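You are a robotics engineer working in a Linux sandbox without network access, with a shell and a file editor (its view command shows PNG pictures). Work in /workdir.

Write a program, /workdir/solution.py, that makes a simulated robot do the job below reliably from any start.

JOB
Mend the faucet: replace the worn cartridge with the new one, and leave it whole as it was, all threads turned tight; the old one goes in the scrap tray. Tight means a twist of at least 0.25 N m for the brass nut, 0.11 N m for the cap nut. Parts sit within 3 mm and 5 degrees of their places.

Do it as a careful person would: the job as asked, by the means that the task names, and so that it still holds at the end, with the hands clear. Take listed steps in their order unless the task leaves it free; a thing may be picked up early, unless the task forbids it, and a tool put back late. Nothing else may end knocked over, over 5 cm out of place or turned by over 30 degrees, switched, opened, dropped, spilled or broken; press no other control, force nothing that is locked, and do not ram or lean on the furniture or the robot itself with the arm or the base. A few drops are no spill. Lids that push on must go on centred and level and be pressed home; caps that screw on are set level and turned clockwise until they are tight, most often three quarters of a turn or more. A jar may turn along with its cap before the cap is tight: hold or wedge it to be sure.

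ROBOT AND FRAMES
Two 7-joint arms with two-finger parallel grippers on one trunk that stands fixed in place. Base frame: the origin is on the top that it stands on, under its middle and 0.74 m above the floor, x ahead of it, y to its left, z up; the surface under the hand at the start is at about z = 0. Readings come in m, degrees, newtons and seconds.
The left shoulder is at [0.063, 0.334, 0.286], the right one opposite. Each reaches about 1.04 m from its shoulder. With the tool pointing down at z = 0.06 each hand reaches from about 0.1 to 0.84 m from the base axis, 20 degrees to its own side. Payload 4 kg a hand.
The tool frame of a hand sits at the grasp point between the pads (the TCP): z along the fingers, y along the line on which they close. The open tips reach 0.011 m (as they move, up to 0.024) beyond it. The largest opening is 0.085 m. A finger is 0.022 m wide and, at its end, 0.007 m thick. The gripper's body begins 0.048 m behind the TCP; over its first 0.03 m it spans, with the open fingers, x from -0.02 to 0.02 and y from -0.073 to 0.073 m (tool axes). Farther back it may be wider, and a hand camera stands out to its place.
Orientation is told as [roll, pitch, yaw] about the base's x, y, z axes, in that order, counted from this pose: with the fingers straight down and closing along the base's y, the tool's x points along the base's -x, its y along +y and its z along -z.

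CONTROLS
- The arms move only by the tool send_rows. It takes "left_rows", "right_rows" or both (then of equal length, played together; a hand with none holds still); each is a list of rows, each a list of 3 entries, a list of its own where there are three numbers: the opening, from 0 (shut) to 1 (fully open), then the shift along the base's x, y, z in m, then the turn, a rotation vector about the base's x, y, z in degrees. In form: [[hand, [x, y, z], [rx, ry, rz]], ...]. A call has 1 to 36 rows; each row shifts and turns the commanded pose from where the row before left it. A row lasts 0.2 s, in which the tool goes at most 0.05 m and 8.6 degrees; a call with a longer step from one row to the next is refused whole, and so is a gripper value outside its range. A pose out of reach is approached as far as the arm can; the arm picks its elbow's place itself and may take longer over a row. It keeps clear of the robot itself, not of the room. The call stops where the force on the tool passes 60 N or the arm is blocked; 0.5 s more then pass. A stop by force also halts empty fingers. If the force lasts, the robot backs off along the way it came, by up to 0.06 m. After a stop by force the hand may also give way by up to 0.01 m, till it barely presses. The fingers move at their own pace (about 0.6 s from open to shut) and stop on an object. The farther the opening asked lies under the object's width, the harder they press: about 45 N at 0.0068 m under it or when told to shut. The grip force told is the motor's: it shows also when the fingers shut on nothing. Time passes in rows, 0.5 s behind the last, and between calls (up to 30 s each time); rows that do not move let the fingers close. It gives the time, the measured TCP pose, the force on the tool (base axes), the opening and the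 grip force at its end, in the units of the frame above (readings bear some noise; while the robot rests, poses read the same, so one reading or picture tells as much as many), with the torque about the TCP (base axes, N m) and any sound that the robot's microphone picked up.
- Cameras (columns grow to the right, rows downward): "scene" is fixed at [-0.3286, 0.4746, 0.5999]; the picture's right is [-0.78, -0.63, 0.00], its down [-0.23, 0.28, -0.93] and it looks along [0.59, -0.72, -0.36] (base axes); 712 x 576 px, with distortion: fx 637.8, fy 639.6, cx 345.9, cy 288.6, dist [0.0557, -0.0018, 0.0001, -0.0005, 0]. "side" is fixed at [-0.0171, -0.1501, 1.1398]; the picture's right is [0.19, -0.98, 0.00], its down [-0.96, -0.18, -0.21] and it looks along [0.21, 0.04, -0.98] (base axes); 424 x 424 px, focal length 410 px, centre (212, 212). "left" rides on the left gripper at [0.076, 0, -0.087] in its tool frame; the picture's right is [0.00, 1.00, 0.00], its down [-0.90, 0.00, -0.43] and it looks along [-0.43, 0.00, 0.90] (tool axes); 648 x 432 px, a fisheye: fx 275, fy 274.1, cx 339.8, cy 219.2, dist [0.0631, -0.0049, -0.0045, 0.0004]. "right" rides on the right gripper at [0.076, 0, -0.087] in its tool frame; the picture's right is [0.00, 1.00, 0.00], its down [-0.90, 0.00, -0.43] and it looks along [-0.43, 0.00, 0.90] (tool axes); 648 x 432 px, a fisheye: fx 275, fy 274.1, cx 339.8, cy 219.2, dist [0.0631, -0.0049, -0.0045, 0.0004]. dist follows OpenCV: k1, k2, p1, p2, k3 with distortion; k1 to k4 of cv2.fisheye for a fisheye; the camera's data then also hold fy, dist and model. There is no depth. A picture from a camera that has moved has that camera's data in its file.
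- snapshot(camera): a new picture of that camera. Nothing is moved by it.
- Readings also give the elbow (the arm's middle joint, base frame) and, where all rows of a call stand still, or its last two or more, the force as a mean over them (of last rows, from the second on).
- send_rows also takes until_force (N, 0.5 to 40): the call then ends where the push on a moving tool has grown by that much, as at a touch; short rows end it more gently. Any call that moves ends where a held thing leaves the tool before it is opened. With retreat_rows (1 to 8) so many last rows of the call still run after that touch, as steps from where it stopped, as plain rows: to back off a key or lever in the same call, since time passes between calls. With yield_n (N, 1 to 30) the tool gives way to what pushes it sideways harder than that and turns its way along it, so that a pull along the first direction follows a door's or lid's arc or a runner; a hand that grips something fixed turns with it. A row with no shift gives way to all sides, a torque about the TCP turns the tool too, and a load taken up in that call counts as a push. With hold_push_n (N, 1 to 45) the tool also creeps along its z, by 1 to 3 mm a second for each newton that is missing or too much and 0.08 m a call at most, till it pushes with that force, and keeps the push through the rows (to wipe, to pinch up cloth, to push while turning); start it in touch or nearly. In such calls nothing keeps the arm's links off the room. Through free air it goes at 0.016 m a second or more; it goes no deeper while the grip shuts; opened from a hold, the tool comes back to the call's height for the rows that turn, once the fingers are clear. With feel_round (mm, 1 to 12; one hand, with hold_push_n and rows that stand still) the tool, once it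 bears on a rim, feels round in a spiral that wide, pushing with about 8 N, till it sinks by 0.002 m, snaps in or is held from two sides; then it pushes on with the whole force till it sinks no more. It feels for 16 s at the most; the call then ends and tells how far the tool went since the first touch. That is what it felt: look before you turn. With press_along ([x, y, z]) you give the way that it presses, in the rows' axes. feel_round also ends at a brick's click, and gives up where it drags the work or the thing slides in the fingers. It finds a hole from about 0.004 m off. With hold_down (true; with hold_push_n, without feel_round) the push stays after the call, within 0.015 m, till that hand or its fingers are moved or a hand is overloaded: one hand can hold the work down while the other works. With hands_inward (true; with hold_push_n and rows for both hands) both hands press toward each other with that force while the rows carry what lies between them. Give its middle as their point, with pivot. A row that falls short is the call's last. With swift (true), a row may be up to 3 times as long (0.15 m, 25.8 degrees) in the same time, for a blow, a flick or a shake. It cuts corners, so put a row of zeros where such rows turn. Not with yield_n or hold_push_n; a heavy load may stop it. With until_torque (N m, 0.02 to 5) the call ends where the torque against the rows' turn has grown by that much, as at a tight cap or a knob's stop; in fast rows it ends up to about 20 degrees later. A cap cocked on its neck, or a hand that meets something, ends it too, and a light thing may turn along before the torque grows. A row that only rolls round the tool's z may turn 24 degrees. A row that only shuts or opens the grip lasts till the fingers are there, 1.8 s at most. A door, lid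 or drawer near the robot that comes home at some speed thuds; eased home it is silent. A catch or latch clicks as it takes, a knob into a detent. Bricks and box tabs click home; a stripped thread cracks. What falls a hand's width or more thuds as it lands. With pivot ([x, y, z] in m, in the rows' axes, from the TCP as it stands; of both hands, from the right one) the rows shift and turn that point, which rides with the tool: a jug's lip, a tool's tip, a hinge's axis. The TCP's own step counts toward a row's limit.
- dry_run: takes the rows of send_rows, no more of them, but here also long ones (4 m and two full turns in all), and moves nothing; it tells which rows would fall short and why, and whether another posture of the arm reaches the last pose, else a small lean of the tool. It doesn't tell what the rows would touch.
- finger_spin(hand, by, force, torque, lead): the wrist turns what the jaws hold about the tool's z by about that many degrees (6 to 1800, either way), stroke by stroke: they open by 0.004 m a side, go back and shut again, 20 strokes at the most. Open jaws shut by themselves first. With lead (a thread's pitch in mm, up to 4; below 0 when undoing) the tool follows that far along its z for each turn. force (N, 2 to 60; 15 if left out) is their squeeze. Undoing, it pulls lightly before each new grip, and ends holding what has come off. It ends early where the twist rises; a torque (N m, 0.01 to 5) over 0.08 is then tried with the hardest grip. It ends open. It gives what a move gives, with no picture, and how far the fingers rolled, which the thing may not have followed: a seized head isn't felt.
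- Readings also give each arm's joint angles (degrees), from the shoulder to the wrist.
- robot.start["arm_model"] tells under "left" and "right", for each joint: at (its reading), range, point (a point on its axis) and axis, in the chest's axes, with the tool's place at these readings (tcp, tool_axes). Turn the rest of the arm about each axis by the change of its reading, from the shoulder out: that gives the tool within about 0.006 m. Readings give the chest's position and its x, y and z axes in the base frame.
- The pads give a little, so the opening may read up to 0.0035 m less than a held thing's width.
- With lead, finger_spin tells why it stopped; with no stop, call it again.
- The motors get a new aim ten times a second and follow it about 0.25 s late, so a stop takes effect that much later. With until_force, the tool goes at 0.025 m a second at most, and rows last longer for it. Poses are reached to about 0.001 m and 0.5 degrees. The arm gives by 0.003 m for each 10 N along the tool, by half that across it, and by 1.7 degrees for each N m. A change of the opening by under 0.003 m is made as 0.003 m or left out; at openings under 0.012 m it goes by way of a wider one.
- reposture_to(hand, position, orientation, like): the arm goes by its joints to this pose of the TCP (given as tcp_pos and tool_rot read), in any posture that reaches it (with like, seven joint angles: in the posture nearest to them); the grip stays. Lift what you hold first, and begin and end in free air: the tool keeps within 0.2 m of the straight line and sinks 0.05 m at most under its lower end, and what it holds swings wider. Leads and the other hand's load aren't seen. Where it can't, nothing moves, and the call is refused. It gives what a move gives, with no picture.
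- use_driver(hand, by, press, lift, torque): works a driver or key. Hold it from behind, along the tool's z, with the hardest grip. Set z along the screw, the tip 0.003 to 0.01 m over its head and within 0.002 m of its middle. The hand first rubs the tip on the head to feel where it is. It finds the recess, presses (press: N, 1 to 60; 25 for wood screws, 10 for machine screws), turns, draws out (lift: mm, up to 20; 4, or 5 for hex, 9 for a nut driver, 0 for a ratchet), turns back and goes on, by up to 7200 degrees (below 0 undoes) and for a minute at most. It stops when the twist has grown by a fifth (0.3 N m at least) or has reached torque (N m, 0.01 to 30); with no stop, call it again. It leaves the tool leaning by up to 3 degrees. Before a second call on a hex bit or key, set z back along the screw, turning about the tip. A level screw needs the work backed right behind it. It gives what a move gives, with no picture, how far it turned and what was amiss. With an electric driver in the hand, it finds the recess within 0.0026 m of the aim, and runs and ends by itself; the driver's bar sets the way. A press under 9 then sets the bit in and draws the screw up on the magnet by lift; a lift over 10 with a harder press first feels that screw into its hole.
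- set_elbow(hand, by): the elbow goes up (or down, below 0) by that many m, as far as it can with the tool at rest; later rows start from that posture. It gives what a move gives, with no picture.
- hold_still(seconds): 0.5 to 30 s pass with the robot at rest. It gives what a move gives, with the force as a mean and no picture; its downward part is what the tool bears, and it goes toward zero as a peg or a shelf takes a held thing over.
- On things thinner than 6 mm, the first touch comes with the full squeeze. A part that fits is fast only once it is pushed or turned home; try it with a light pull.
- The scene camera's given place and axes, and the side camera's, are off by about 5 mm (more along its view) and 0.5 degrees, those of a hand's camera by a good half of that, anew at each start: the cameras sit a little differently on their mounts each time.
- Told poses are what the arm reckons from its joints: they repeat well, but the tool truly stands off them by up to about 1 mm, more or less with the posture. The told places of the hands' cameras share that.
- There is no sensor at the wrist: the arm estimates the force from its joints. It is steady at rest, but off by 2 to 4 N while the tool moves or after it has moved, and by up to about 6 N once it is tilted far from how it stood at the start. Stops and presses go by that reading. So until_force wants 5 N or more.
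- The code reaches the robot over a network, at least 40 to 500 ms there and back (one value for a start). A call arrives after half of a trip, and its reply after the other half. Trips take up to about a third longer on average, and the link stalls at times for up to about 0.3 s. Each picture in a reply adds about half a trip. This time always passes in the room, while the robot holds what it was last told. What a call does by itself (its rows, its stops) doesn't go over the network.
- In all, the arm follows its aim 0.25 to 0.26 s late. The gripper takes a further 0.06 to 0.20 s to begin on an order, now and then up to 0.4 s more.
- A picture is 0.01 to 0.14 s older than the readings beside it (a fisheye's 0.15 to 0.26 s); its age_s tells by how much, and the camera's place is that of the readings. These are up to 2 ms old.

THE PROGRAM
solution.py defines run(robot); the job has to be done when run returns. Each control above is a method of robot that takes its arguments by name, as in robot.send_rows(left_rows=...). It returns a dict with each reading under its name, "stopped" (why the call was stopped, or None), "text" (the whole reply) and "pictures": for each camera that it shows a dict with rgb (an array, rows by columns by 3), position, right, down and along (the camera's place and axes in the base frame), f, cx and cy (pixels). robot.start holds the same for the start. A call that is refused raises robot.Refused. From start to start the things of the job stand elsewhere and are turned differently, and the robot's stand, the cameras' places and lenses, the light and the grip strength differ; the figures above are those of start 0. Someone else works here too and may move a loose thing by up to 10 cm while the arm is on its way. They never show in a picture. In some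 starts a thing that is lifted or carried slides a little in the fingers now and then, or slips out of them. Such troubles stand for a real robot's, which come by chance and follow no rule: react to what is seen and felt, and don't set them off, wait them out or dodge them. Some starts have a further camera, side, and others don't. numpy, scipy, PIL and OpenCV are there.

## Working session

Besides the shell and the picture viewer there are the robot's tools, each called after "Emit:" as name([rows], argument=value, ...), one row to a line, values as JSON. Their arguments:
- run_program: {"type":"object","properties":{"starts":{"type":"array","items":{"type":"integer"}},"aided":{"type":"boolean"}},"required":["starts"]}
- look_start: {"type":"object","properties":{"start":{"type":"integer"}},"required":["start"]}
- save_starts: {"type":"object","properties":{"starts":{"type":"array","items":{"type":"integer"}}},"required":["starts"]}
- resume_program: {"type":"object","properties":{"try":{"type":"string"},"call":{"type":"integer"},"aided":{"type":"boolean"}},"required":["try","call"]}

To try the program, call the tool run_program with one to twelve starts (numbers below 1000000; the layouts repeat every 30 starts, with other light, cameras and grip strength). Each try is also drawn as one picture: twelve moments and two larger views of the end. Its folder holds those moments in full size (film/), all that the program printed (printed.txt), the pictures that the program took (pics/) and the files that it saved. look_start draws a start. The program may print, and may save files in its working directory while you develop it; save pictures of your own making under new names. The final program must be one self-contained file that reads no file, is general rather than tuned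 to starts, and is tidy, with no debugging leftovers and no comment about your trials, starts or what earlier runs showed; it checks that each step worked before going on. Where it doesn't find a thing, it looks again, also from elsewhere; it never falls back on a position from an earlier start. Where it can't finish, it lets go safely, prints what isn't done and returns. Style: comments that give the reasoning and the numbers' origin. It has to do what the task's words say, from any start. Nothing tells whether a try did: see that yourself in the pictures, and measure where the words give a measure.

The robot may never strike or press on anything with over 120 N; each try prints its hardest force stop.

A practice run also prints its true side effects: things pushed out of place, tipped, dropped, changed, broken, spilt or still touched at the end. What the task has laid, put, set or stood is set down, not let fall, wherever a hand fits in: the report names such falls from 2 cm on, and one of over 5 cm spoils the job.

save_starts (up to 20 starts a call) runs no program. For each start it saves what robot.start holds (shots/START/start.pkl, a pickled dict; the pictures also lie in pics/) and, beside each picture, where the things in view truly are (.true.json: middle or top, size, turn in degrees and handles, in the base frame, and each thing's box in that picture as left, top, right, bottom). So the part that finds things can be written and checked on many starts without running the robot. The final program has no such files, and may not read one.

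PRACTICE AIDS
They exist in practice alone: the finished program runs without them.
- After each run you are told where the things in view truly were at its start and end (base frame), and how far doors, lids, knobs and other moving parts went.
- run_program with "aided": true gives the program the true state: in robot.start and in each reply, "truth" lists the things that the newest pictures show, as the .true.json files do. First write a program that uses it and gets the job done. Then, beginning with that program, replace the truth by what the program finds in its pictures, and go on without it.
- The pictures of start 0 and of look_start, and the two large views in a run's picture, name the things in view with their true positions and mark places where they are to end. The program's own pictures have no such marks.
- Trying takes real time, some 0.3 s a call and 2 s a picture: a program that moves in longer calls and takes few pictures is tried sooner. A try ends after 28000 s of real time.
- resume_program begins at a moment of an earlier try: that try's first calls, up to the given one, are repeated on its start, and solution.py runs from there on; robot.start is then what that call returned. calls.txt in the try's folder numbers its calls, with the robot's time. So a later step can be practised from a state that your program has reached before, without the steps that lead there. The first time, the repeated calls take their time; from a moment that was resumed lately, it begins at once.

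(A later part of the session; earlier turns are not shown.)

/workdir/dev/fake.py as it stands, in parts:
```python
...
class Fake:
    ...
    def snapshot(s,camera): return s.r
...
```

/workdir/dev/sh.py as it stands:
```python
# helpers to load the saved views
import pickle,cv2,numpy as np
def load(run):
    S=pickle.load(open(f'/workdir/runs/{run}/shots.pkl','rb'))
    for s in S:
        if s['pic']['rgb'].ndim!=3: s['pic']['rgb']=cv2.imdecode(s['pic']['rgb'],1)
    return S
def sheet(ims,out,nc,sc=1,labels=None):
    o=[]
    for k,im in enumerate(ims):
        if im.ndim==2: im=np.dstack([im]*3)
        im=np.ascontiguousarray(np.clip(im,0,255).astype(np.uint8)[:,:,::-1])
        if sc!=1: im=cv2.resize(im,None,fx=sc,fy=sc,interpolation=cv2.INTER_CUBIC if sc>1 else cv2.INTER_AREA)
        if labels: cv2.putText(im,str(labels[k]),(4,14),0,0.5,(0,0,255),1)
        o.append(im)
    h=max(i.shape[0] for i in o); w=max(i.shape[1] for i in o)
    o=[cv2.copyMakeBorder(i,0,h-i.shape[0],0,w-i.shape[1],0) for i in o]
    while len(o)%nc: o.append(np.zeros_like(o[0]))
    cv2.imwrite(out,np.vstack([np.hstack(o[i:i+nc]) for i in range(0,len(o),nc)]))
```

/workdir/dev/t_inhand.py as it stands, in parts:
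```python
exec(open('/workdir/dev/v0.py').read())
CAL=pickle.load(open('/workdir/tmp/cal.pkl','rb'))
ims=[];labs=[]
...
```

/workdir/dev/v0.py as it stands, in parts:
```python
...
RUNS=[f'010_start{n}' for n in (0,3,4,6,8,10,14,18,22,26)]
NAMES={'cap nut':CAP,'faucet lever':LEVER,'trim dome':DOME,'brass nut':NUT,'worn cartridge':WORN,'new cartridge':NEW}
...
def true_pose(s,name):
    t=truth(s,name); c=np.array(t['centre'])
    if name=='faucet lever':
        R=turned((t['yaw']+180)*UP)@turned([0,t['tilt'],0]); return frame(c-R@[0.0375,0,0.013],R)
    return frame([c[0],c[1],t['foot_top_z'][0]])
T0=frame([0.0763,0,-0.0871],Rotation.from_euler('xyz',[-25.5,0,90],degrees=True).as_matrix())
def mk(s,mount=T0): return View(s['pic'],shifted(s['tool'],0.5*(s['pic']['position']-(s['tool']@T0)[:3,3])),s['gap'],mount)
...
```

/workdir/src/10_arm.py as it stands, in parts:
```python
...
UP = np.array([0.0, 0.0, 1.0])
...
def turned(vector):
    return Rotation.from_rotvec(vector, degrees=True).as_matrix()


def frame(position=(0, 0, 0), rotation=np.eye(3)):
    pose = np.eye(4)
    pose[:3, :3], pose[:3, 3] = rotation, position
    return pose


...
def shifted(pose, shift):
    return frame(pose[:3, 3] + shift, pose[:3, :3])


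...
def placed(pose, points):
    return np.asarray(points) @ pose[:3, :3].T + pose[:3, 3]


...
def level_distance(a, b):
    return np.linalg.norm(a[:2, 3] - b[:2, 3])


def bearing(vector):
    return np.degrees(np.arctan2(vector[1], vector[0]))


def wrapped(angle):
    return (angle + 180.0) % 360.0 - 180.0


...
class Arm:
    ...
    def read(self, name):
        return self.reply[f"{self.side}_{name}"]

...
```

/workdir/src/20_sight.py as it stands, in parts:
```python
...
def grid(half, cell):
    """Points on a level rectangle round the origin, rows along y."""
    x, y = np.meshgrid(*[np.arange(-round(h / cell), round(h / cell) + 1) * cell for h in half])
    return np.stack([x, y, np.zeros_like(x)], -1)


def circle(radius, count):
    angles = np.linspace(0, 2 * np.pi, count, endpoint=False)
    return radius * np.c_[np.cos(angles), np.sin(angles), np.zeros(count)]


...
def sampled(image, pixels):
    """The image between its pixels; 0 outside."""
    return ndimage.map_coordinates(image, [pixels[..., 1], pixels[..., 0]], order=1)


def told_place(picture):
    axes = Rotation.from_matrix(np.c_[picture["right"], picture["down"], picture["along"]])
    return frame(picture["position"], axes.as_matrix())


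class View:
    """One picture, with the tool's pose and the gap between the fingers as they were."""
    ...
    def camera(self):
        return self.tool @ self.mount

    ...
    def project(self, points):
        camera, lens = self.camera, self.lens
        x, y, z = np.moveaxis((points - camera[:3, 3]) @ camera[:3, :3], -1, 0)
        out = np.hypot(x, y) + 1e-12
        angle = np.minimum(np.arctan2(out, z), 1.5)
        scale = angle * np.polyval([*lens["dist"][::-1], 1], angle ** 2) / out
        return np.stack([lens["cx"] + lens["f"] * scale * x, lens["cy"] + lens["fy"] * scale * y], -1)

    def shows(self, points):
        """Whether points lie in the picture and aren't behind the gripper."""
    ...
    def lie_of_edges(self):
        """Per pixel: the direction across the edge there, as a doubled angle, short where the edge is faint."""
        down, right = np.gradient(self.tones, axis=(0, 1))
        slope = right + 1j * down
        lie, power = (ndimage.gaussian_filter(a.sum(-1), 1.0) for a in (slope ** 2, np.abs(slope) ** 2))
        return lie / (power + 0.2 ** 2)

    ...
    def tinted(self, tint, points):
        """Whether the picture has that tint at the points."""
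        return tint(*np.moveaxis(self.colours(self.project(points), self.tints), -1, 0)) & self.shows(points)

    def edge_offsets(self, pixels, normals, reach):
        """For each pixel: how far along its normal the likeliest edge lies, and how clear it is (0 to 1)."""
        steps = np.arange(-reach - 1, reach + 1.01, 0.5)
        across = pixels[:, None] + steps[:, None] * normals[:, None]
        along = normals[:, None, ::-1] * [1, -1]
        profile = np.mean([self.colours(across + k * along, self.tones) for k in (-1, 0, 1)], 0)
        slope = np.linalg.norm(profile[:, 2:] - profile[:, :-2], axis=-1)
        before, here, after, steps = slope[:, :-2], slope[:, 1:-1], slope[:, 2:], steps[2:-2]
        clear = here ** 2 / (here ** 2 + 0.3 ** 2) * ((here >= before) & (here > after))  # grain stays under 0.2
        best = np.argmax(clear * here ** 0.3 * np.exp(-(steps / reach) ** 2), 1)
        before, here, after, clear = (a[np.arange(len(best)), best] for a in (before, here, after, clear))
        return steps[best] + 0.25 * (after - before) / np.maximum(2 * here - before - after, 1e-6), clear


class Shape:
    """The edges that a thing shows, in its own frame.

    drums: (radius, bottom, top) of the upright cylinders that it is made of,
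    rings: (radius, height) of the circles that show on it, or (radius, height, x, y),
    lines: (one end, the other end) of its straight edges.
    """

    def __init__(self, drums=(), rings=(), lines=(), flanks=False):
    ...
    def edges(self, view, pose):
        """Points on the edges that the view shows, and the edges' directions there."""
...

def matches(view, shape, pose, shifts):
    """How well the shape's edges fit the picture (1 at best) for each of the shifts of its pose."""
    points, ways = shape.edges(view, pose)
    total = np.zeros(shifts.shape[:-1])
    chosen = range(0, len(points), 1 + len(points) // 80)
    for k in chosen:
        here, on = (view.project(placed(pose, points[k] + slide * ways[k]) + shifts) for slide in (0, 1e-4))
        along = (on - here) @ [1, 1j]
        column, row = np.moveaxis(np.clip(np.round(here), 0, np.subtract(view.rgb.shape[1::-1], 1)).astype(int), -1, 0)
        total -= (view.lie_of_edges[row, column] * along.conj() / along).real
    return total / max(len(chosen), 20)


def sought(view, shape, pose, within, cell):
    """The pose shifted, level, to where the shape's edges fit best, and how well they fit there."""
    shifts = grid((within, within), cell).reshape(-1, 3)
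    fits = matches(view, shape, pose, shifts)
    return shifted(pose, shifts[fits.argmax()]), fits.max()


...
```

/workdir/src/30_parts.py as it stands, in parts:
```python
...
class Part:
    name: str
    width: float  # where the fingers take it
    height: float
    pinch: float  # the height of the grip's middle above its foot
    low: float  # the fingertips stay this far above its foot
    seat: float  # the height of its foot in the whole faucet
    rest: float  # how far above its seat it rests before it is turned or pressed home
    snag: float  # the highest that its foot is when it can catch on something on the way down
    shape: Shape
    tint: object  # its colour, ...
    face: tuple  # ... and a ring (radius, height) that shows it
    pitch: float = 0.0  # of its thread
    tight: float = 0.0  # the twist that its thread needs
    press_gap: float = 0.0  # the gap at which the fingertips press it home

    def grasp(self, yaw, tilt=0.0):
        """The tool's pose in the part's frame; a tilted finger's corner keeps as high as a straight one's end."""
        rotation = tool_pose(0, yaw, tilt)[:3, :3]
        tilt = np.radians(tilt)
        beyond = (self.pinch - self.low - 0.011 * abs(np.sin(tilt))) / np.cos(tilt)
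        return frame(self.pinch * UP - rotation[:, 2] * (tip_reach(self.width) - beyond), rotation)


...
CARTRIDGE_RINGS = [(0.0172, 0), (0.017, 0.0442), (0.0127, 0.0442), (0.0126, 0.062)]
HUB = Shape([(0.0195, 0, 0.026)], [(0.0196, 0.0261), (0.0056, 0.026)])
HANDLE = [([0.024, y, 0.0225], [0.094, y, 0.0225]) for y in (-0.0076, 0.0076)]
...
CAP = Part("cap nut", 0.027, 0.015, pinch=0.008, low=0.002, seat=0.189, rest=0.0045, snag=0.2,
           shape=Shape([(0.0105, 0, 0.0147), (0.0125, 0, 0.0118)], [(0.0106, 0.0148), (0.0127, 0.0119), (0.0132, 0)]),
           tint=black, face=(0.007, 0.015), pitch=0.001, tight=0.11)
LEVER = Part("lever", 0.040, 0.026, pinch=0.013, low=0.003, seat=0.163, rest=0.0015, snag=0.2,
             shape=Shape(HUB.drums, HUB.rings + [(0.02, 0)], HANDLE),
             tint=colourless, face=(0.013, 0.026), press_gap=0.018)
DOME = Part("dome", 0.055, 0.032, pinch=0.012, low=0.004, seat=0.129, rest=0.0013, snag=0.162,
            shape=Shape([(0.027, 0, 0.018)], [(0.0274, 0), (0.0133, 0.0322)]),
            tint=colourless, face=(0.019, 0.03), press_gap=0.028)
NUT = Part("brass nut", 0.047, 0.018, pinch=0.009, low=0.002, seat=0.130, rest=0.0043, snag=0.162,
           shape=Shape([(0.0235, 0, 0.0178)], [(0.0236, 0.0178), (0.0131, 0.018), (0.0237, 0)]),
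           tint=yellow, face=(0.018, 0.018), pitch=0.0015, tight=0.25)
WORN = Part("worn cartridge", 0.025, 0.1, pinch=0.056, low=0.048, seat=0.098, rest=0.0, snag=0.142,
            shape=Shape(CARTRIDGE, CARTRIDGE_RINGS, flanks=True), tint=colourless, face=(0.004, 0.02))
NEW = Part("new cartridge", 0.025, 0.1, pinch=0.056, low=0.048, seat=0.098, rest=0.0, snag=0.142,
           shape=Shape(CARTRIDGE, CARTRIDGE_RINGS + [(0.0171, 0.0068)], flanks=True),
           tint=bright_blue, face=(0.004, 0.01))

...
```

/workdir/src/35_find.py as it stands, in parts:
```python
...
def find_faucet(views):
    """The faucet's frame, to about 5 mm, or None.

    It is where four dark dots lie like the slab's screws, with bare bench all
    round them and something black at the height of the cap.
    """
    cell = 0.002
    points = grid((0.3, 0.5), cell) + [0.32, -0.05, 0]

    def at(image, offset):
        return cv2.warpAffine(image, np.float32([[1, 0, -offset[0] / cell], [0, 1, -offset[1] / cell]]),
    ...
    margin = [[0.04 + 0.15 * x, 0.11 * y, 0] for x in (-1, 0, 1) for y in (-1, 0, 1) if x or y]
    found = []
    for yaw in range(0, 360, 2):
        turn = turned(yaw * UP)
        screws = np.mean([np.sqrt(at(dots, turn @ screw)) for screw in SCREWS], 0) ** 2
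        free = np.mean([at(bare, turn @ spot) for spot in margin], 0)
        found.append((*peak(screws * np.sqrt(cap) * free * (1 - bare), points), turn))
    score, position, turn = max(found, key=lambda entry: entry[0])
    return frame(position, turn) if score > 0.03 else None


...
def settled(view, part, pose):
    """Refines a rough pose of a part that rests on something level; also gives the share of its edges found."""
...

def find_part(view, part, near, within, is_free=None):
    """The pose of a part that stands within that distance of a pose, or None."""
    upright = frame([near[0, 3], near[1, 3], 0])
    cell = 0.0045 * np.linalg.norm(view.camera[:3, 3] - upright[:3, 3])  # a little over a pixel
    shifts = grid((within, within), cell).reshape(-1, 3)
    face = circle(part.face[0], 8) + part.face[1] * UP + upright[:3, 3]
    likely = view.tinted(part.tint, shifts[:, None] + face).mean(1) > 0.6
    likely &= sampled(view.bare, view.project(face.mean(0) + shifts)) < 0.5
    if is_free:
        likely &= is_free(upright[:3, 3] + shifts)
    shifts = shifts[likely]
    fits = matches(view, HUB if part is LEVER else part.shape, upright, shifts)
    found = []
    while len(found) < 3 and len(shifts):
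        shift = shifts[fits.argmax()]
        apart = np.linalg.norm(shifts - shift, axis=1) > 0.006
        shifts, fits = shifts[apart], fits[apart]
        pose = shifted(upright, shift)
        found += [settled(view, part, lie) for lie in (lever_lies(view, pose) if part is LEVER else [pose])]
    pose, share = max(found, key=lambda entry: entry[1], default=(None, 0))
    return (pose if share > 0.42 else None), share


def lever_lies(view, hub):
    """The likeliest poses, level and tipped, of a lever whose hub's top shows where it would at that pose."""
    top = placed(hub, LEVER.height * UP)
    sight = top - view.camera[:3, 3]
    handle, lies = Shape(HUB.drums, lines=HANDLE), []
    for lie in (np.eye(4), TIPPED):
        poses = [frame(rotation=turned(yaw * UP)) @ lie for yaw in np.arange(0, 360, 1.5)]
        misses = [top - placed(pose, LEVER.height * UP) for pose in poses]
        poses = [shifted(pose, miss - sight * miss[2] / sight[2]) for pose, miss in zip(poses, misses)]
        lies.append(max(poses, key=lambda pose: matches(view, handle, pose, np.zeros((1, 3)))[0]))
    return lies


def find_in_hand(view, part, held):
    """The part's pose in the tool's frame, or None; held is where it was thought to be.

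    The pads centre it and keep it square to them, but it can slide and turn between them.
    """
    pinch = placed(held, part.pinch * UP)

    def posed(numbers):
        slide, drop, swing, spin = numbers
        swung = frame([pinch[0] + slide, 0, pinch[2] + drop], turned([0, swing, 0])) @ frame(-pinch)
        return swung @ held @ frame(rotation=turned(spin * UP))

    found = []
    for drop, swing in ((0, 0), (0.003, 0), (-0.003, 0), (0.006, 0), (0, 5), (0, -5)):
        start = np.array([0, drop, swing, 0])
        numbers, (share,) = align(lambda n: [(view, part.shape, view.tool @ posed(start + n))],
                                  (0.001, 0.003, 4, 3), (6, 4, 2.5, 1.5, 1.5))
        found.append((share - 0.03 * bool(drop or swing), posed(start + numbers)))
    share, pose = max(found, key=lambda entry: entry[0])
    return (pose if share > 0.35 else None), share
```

```bash
cd /workdir; python - <<'EOF'
s=open('src/30_parts.py').read()
s=s.replace('''    shape: Shape
    tint''','''    shape: Shape
    balls: list  # (x, y, z, radius) of balls that stand for its bulk
    tint''')
s=s.replace('''           tint=black, face''','''           balls=[(0, 0, 0.005, 0.014)], tint=black, face''')
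s=s.replace('''             tint=colourless, face=(0.013, 0.026), press_gap''','''             balls=[(0, 0, 0.01, 0.021)] + [(x, 0, 0.017, 0.01) for x in (0.033, 0.051, 0.069, 0.087)],
             tint=colourless, face=(0.013, 0.026), press_gap''')
s=s.replace('''            tint=colourless, face=(0.019, 0.03)''','''            balls=[(0, 0, 0.008, 0.028)], tint=colourless, face=(0.019, 0.03)''')
s=s.replace('''           tint=yellow, face''','''           balls=[(0, 0, 0.003, 0.024)], tint=yellow, face''')
s=s.replace('''flanks=True), tint=colourless, face=(0.004, 0.02))''','''flanks=True),
            balls=CARTRIDGE_BALLS, tint=colourless, face=(0.014, 0.02))''')
s=s.replace('''           tint=bright_blue, face=(0.004, 0.01))''','''           balls=CARTRIDGE_BALLS, tint=bright_blue, face=(0.014, 0.02))''')
s=s.replace('''HUB = Shape(''','''CARTRIDGE_BALLS = [(0, 0, 0.012, 0.018), (0, 0, 0.035, 0.018), (0, 0, 0.055, 0.013), (0, 0, 0.075, 0.007),
                   (0, 0, 0.093, 0.007)]
HUB = Shape(''',1)
open('src/30_parts.py','w').write(s)

s=open('src/20_sight.py').read()
s=s.replace('''class Shape:''','''class Eye:
    """A hand's camera."""

    def __init__(self, arm):
        self.arm = arm
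        self.mount = np.linalg.inv(arm.pose) @ told_place(arm.robot.start["pictures"][arm.side])
        self.offsets = [self.mount[:3, 3].copy()]

    def look(self):
        picture = self.arm.robot.snapshot(camera=self.arm.side)["pictures"][self.arm.side]
        # The camera's told place is a second reading of the tool's, so their mean is steadier than either.
        tool = self.arm.pose
        self.offsets.append(placed(np.linalg.inv(tool), picture["position"]))
        tool = tool @ frame((self.offsets[-1] - np.mean(self.offsets, 0)) / 2)
        return View(picture, tool, self.arm.read("opening"), self.mount)


class Shape:''')
open('src/20_sight.py','w').write(s)

s=open('src/35_find.py').read()
i=s.index('def find_part('); j=s.index('def lever_lies(')
s=s[:i]+'''def find_standing(view, part, near, within, is_free):
    """The likeliest pose of a part that stands on the level of a point, within that distance of it, and its share."""
    cell = 0.0045 * np.linalg.norm(view.camera[:3, 3] - near)  # a little over a pixel
    shifts = grid((within, within), cell).reshape(-1, 3)
    shifts = shifts[is_free(near + shifts) & view.shows(near + shifts + part.face[1] * UP)]
    face = near + circle(part.face[0], 8) + part.face[1] * UP
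    shifts = shifts[sampled(view.bare, view.project(face.mean(0) + shifts)) < 0.5]
    shifts = shifts[view.tinted(part.tint, shifts[:, None] + face).mean(1) > 0.3]
    fits = matches(view, HUB if part is LEVER else part.shape, frame(near), shifts)
    found = [(None, 0.0)]
    for _ in range(3):
        if len(shifts):
            shift = shifts[fits.argmax()]
            apart = np.linalg.norm(shifts - shift, axis=1) > 0.006
            shifts, fits = shifts[apart], fits[apart]
            pose = frame(near + shift)
            found += [settled(view, part, lie) for lie in (lever_lies(view, pose) if part is LEVER else [pose])]
    return max(found, key=lambda entry: entry[1])


def find_on_faucet(view, part, faucet):
    """The likeliest pose of a part on the faucet's axis, home or caught higher up, and its share."""
    home = shifted(faucet, part.seat * UP)
    rises = np.arange(0, part.snag - part.seat, 0.001)[:, None] * UP
    pose = shifted(home, rises[matches(view, HUB if part is LEVER else part.shape, home, rises).argmax()])
    pose, share = settled(view, part, lever_lies(view, pose)[0] if part is LEVER else pose)
    return pose, share * (level_distance(pose, home) < 0.003)


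'''+s[j:]
s=s.replace('''    share, pose = max(found, key=lambda entry: entry[0])
    return (pose if share > 0.35 else None), share''','''    share, pose = max(found, key=lambda entry: entry[0])
    return pose, share''').replace('''"""The part's pose in the tool's frame, or None; held is where it was thought to be.''','''"""The part's likeliest pose in the tool's frame, and its share; held is where it was thought to be.''')
open('src/35_find.py','w').write(s)
EOF
cat > dev/t_neg.py <<'EOF'
exec(open('/workdir/dev/v0.py').read())
CAL=pickle.load(open('/workdir/tmp/cal.pkl','rb'))
mode=sys.argv[1]
order=[CAP,LEVER,DOME,NUT,WORN]
for run in RUNS:
    S=load(run); mount,f=CAL[run]; line=[]; t0=time.time()
    if mode=='faucet':
        for s in S:
            if s['tag']=='on':
                part=NAMES[s['part']]; v=mk(s,mount); k=order.index(part)
                p,sh=find_on_faucet(v,part,f); txt='%s %.2f z%.0f'%(part.name[:3],sh,(p[2,3]-part.seat)*1e3)
                if part is LEVER: txt+=' y%.1f'%wrapped(bearing(p[:,0])-bearing(f[:,0]))
                if k: txt+=' [no %s %.2f]'%(order[k-1].name[:3],find_on_faucet(v,order[k-1],f)[1])
                line.append(txt)
    if mode=='above':
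        for i in (6,11):
            v=mk(S[i],T0); PK=[]; _p=globals().setdefault('_p0',peak)
            def peak(s,p): r=_p(s,p); PK.append(r); return r
            g=find_faucet([v]); b=max(PK,key=lambda r:r[0]); o=[r[0] for r in PK if np.linalg.norm(r[1]-b[1])>0.03]
            line.append('%.2f/%.2f %s'%(b[0],max(o+[0]),g is not None and round(level_distance(g,f)*1e3)))
    if mode=='bench':
        for s in S:
            if s['tag']=='high':
                part=NAMES[s['part']]; v=mk(s,mount); P=true_pose(s,s['part']); near=P[:3,3]*[1,1,0]
                p,sh=find_standing(v,part,near,0.12,lambda q:np.ones(len(q),bool))
                q,no=find_standing(v,part,near,0.12,lambda q:np.linalg.norm(q-near,axis=1)>0.05)
                line.append('%s %.2f %.1f no %.2f'%(part.name[:3],sh,level_distance(p,P)*1e3,no))
    print(run[9:],' | '.join(line),round(time.time()-t0,1))
EOF
for m in faucet above bench; do python dev/t_neg.py $m; done
```

```text
0 cap 0.65 z0 | lev 0.00 z-163 y-158.8 [no cap 0.26] | dom 0.55 z3 [no lev 0.00] | bra 0.68 z0 [no dom 0.38] | wor 0.58 z1 [no bra 0.33] 5.5
3 cap 0.71 z0 | lev 0.00 z-163 y70.4 [no cap 0.15] | dom 0.66 z0 [no lev 0.00] | bra 0.68 z0 [no dom 0.43] | wor 0.64 z0 [no bra 0.41] 5.3
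4 cap 0.66 z0 | lev 0.00 z-163 y83.3 [no cap 0.25] | dom 0.37 z2 [no lev 0.00] | bra 0.68 z0 [no dom 0.39] | wor 0.55 z0 [no bra 0.39] 5.4
6 cap 0.76 z0 | lev 0.00 z-163 y-120.0 [no cap 0.23] | dom 0.47 z7 [no lev 0.00] | bra 0.78 z1 [no dom 0.46] | wor 0.68 z-0 [no bra 0.48] 5.3
8 cap 0.67 z0 | lev 0.00 z-163 y68.5 [no cap 0.22] | dom 0.51 z7 [no lev 0.00] | bra 0.70 z-0 [no dom 0.53] 5.4
10 cap 0.75 z-0 | lev 0.00 z-163 y-124.0 [no cap 0.24] | dom 0.49 z5 [no lev 0.00] | bra 0.80 z0 [no dom 0.39] | wor 0.65 z1 [no bra 0.47] 5.2
14 cap 0.69 z-0 | lev 0.00 z-163 y-4.0 [no cap 0.19] | dom 0.45 z4 [no lev 0.00] | bra 0.79 z-0 [no dom 0.48] | wor 0.59 z0 [no bra 0.42] 5.2
18 cap 0.68 z0 | lev 0.00 z-163 y-2.5 [no cap 0.28] | dom 0.51 z3 [no lev 0.00] | bra 0.74 z-0 [no dom 0.39] | wor 0.68 z-0 [no bra 0.42] 5.0
22 cap 0.71 z0 | lev 0.00 z-163 y5.8 [no cap 0.16] | dom 0.65 z0 [no lev 0.00] | bra 0.65 z-0 [no dom 0.37] | wor 0.60 z0 [no bra 0.43] 5.3
26 cap 0.67 z0 | lev 0.00 z-163 y70.2 [no cap 0.18] | dom 0.55 z0 [no lev 0.00] | bra 0.69 z0 [no dom 0.49] | wor 0.53 z2 [no bra 0.41] 5.3
0 0.25/0.07 2 | 0.33/0.33 1 2.1
3 0.28/0.04 5 | 0.34/0.08 1 2.1
4 0.22/0.06 7 | 0.24/0.06 4 2.2
6 0.27/0.07 3 | 0.22/0.08 1 2.0
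8 0.26/0.05 3 | 0.34/0.10 4 2.1
10 0.29/0.07 4 | 0.34/0.34 7 2.3
14 0.30/0.05 1 | 0.34/0.34 82 2.3
18 0.31/0.05 3 | 0.22/0.07 7 2.2
22 0.25/0.07 3 | 0.17/0.09 4 2.2
26 0.22/0.09 5 | 0.32/0.32 2 2.4
0 new 0.73 1.3 no 0.00 | bra 0.75 1.1 no 0.00 0.3
3 new 0.81 1.0 no 0.00 | bra 0.72 0.2 no 0.00 | dom 0.65 0.7 no 0.35 0.5
4 new 0.55 1.1 no 0.00 | bra 0.55 0.8 no 0.00 | dom 0.47 0.9 no 0.30 0.5
6 new 0.85 0.6 no 0.00 | bra 0.71 0.7 no 0.00 | dom 0.79 0.9 no 0.15 | lev 0.73 1.5 no 0.45 | cap 0.72 1.4 no 0.42 16.0
8  0.0
10 new 0.82 0.9 no 0.00 | bra 0.75 0.3 no 0.00 | dom 0.83 0.4 no 0.47 | lev 0.65 0.8 no 0.38 | cap 0.66 0.5 no 0.50 16.3
14 new 0.64 1.2 no 0.00 | bra 0.63 0.8 no 0.00 | dom 0.72 1.3 no 0.42 | lev 0.70 1.0 no 0.37 | cap 0.69 0.9 no 0.00 16.7
18 new 0.74 0.8 no 0.00 | bra 0.74 0.9 no 0.00 0.3
22 new 0.79 1.8 no 0.00 | bra 0.71 0.8 no 0.00 | dom 0.88 0.5 no 0.39 | lev 0.68 0.7 no 0.36 | lev 0.70 1.6 no 0.33 | cap 0.66 0.9 no 0.29 33.2
26 new 0.65 0.6 no 0.00 | bra 0.65 1.1 no 0.00 | dom 0.61 0.8 no 0.24 | lev 0.66 1.5 no 0.27 | lev 0.76 0.5 no 0.39 33.1
```

```bash
cd /workdir; python - <<'EOF'
s=open('src/20_sight.py').read()
s=s.replace('''    def edge_offsets(self''','''    def edge_fit(self, points, ways):
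        """For each point: 1 if a clear edge runs through it along its way, -1 if one runs across."""
        here = self.project(points)
        along = (self.project(points + 1e-4 * ways) - here) @ [1, 1j]
        pixels = np.clip(np.round(here), 0, np.subtract(self.rgb.shape[1::-1], 1)).astype(int)
        return -(self.lie_of_edges[pixels[..., 1], pixels[..., 0]] * along.conj() / along).real

    def edge_offsets(self''')
i=s.index('def matches('); j=s.index('def sought(')
s=s[:i]+'''def matches(view, shape, pose, shifts):
    """How well the shape's edges fit the picture (1 at best) for each of the shifts of its pose."""
    points, ways = shape.edges(view, pose)
    points, ways = placed(pose, points), ways @ pose[:3, :3].T
    chosen = range(0, len(points), 1 + len(points) // 80)
    return sum((view.edge_fit(points[k] + shifts, ways[k]) for k in chosen), np.zeros(len(shifts))) / max(len(chosen), 20)


'''+s[j:]
open('src/20_sight.py','w').write(s)

s=open('src/35_find.py').read()
i=s.index('def lever_lies('); j=s.index('def find_in_hand(')
s=s[:i]+'''def lever_lies(view, hub):
    """The likeliest poses, level and tipped, of a lever whose hub's top shows where it would at that pose."""
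    top = placed(hub, LEVER.height * UP)
    sight = top - view.camera[:3, 3]
    sides = np.vstack([np.linspace(start, end, 25) for start, end in HANDLE[:2]])

    def lying(lie, yaw):
        pose = frame(hub[:3, 3], turned(yaw * UP)) @ lie
        miss = top - placed(pose, LEVER.height * UP)
        return shifted(pose, miss - sight * miss[2] / sight[2])

    return [max((lying(lie, yaw) for yaw in np.arange(0, 360, 1.5)),
                key=lambda pose: view.edge_fit(placed(pose, sides), pose[:3, 0]).mean())
            for lie in (np.eye(4), TIPPED)]


'''+s[j:]
s=s.replace('''    """The faucet's frame, to about 5 mm, or None.
''','''    """The faucet's likeliest frame, to about 5 mm, and a score: 0.15 or more for the faucet, half that for anything else.
''').replace('''    return frame(position, turn) if score > 0.03 else None''','''    return frame(position, turn), score''')
open('src/35_find.py','w').write(s)
EOF
sed -i 's/p,sh=find_standing(v,part,near,0.12,lambda q:np.ones(len(q),bool))/p,sh=find_standing(v,part,near,0.12,lambda q:np.ones(len(q),bool))/' dev/t_neg.py
for m in faucet bench; do python dev/t_neg.py $m | cut -c1-200; done
```

```text
0 cap 0.65 z0 | lev 0.68 z0 y-0.3 [no cap 0.26] | dom 0.55 z3 [no lev 0.26] | bra 0.68 z0 [no dom 0.38] | wor 0.58 z1 [no bra 0.33] 0.4
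3 cap 0.71 z0 | lev 0.66 z1 y-0.3 [no cap 0.15] | dom 0.66 z0 [no lev 0.31] | bra 0.68 z0 [no dom 0.43] | wor 0.64 z0 [no bra 0.41] 0.3
4 cap 0.66 z0 | lev 0.68 z-0 y-0.1 [no cap 0.25] | dom 0.37 z2 [no lev 0.23] | bra 0.68 z0 [no dom 0.39] | wor 0.55 z0 [no bra 0.39] 0.3
6 cap 0.76 z0 | lev 0.81 z0 y0.5 [no cap 0.23] | dom 0.47 z7 [no lev 0.28] | bra 0.78 z1 [no dom 0.46] | wor 0.68 z-0 [no bra 0.48] 0.4
8 cap 0.67 z0 | lev 0.62 z1 y-0.5 [no cap 0.22] | dom 0.51 z7 [no lev 0.32] | bra 0.70 z-0 [no dom 0.53] 0.3
10 cap 0.75 z-0 | lev 0.69 z-0 y-0.6 [no cap 0.24] | dom 0.49 z5 [no lev 0.27] | bra 0.80 z0 [no dom 0.39] | wor 0.65 z1 [no bra 0.47] 0.4
14 cap 0.69 z-0 | lev 0.62 z3 y-0.7 [no cap 0.19] | dom 0.45 z4 [no lev 0.22] | bra 0.79 z-0 [no dom 0.48] | wor 0.59 z0 [no bra 0.42] 0.3
18 cap 0.68 z0 | lev 0.77 z0 y-0.0 [no cap 0.28] | dom 0.51 z3 [no lev 0.28] | bra 0.74 z-0 [no dom 0.39] | wor 0.68 z-0 [no bra 0.42] 0.3
22 cap 0.71 z0 | lev 0.64 z0 y-0.1 [no cap 0.16] | dom 0.65 z0 [no lev 0.32] | bra 0.65 z-0 [no dom 0.37] | wor 0.60 z0 [no bra 0.43] 0.3
26 cap 0.67 z0 | lev 0.55 z1 y-0.4 [no cap 0.18] | dom 0.55 z0 [no lev 0.25] | bra 0.69 z0 [no dom 0.49] | wor 0.53 z2 [no bra 0.41] 0.3
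0 new 0.73 1.3 no 0.00 | bra 0.75 1.1 no 0.00 0.3
3 new 0.81 1.0 no 0.00 | bra 0.72 0.2 no 0.00 | dom 0.65 0.7 no 0.35 0.5
4 new 0.55 1.1 no 0.00 | bra 0.55 0.8 no 0.00 | dom 0.47 0.9 no 0.30 0.5
6 new 0.85 0.6 no 0.00 | bra 0.71 0.7 no 0.00 | dom 0.79 0.9 no 0.15 | lev 0.73 1.5 no 0.44 | cap 0.72 1.4 no 0.42 1.3
8  0.0
10 new 0.82 0.9 no 0.00 | bra 0.75 0.3 no 0.00 | dom 0.83 0.4 no 0.47 | lev 0.61 0.8 no 0.33 | cap 0.66 0.5 no 0.50 1.4
14 new 0.64 1.2 no 0.00 | bra 0.63 0.8 no 0.00 | dom 0.72 1.3 no 0.42 | lev 0.70 1.0 no 0.31 | cap 0.69 0.9 no 0.00 1.1
18 new 0.74 0.8 no 0.00 | bra 0.74 0.9 no 0.00 0.3
22 new 0.79 1.8 no 0.00 | bra 0.71 0.8 no 0.00 | dom 0.88 0.5 no 0.39 | lev 0.68 0.8 no 0.35 | lev 0.70 1.6 no 0.32 | cap 0.66 0.9 no 0.29 2.0
26 new 0.65 0.6 no 0.00 | bra 0.65 1.1 no 0.00 | dom 0.61 0.8 no 0.24 | lev 0.66 1.5 no 0.27 | lev 0.76 0.5 no 0.37 1.5
```

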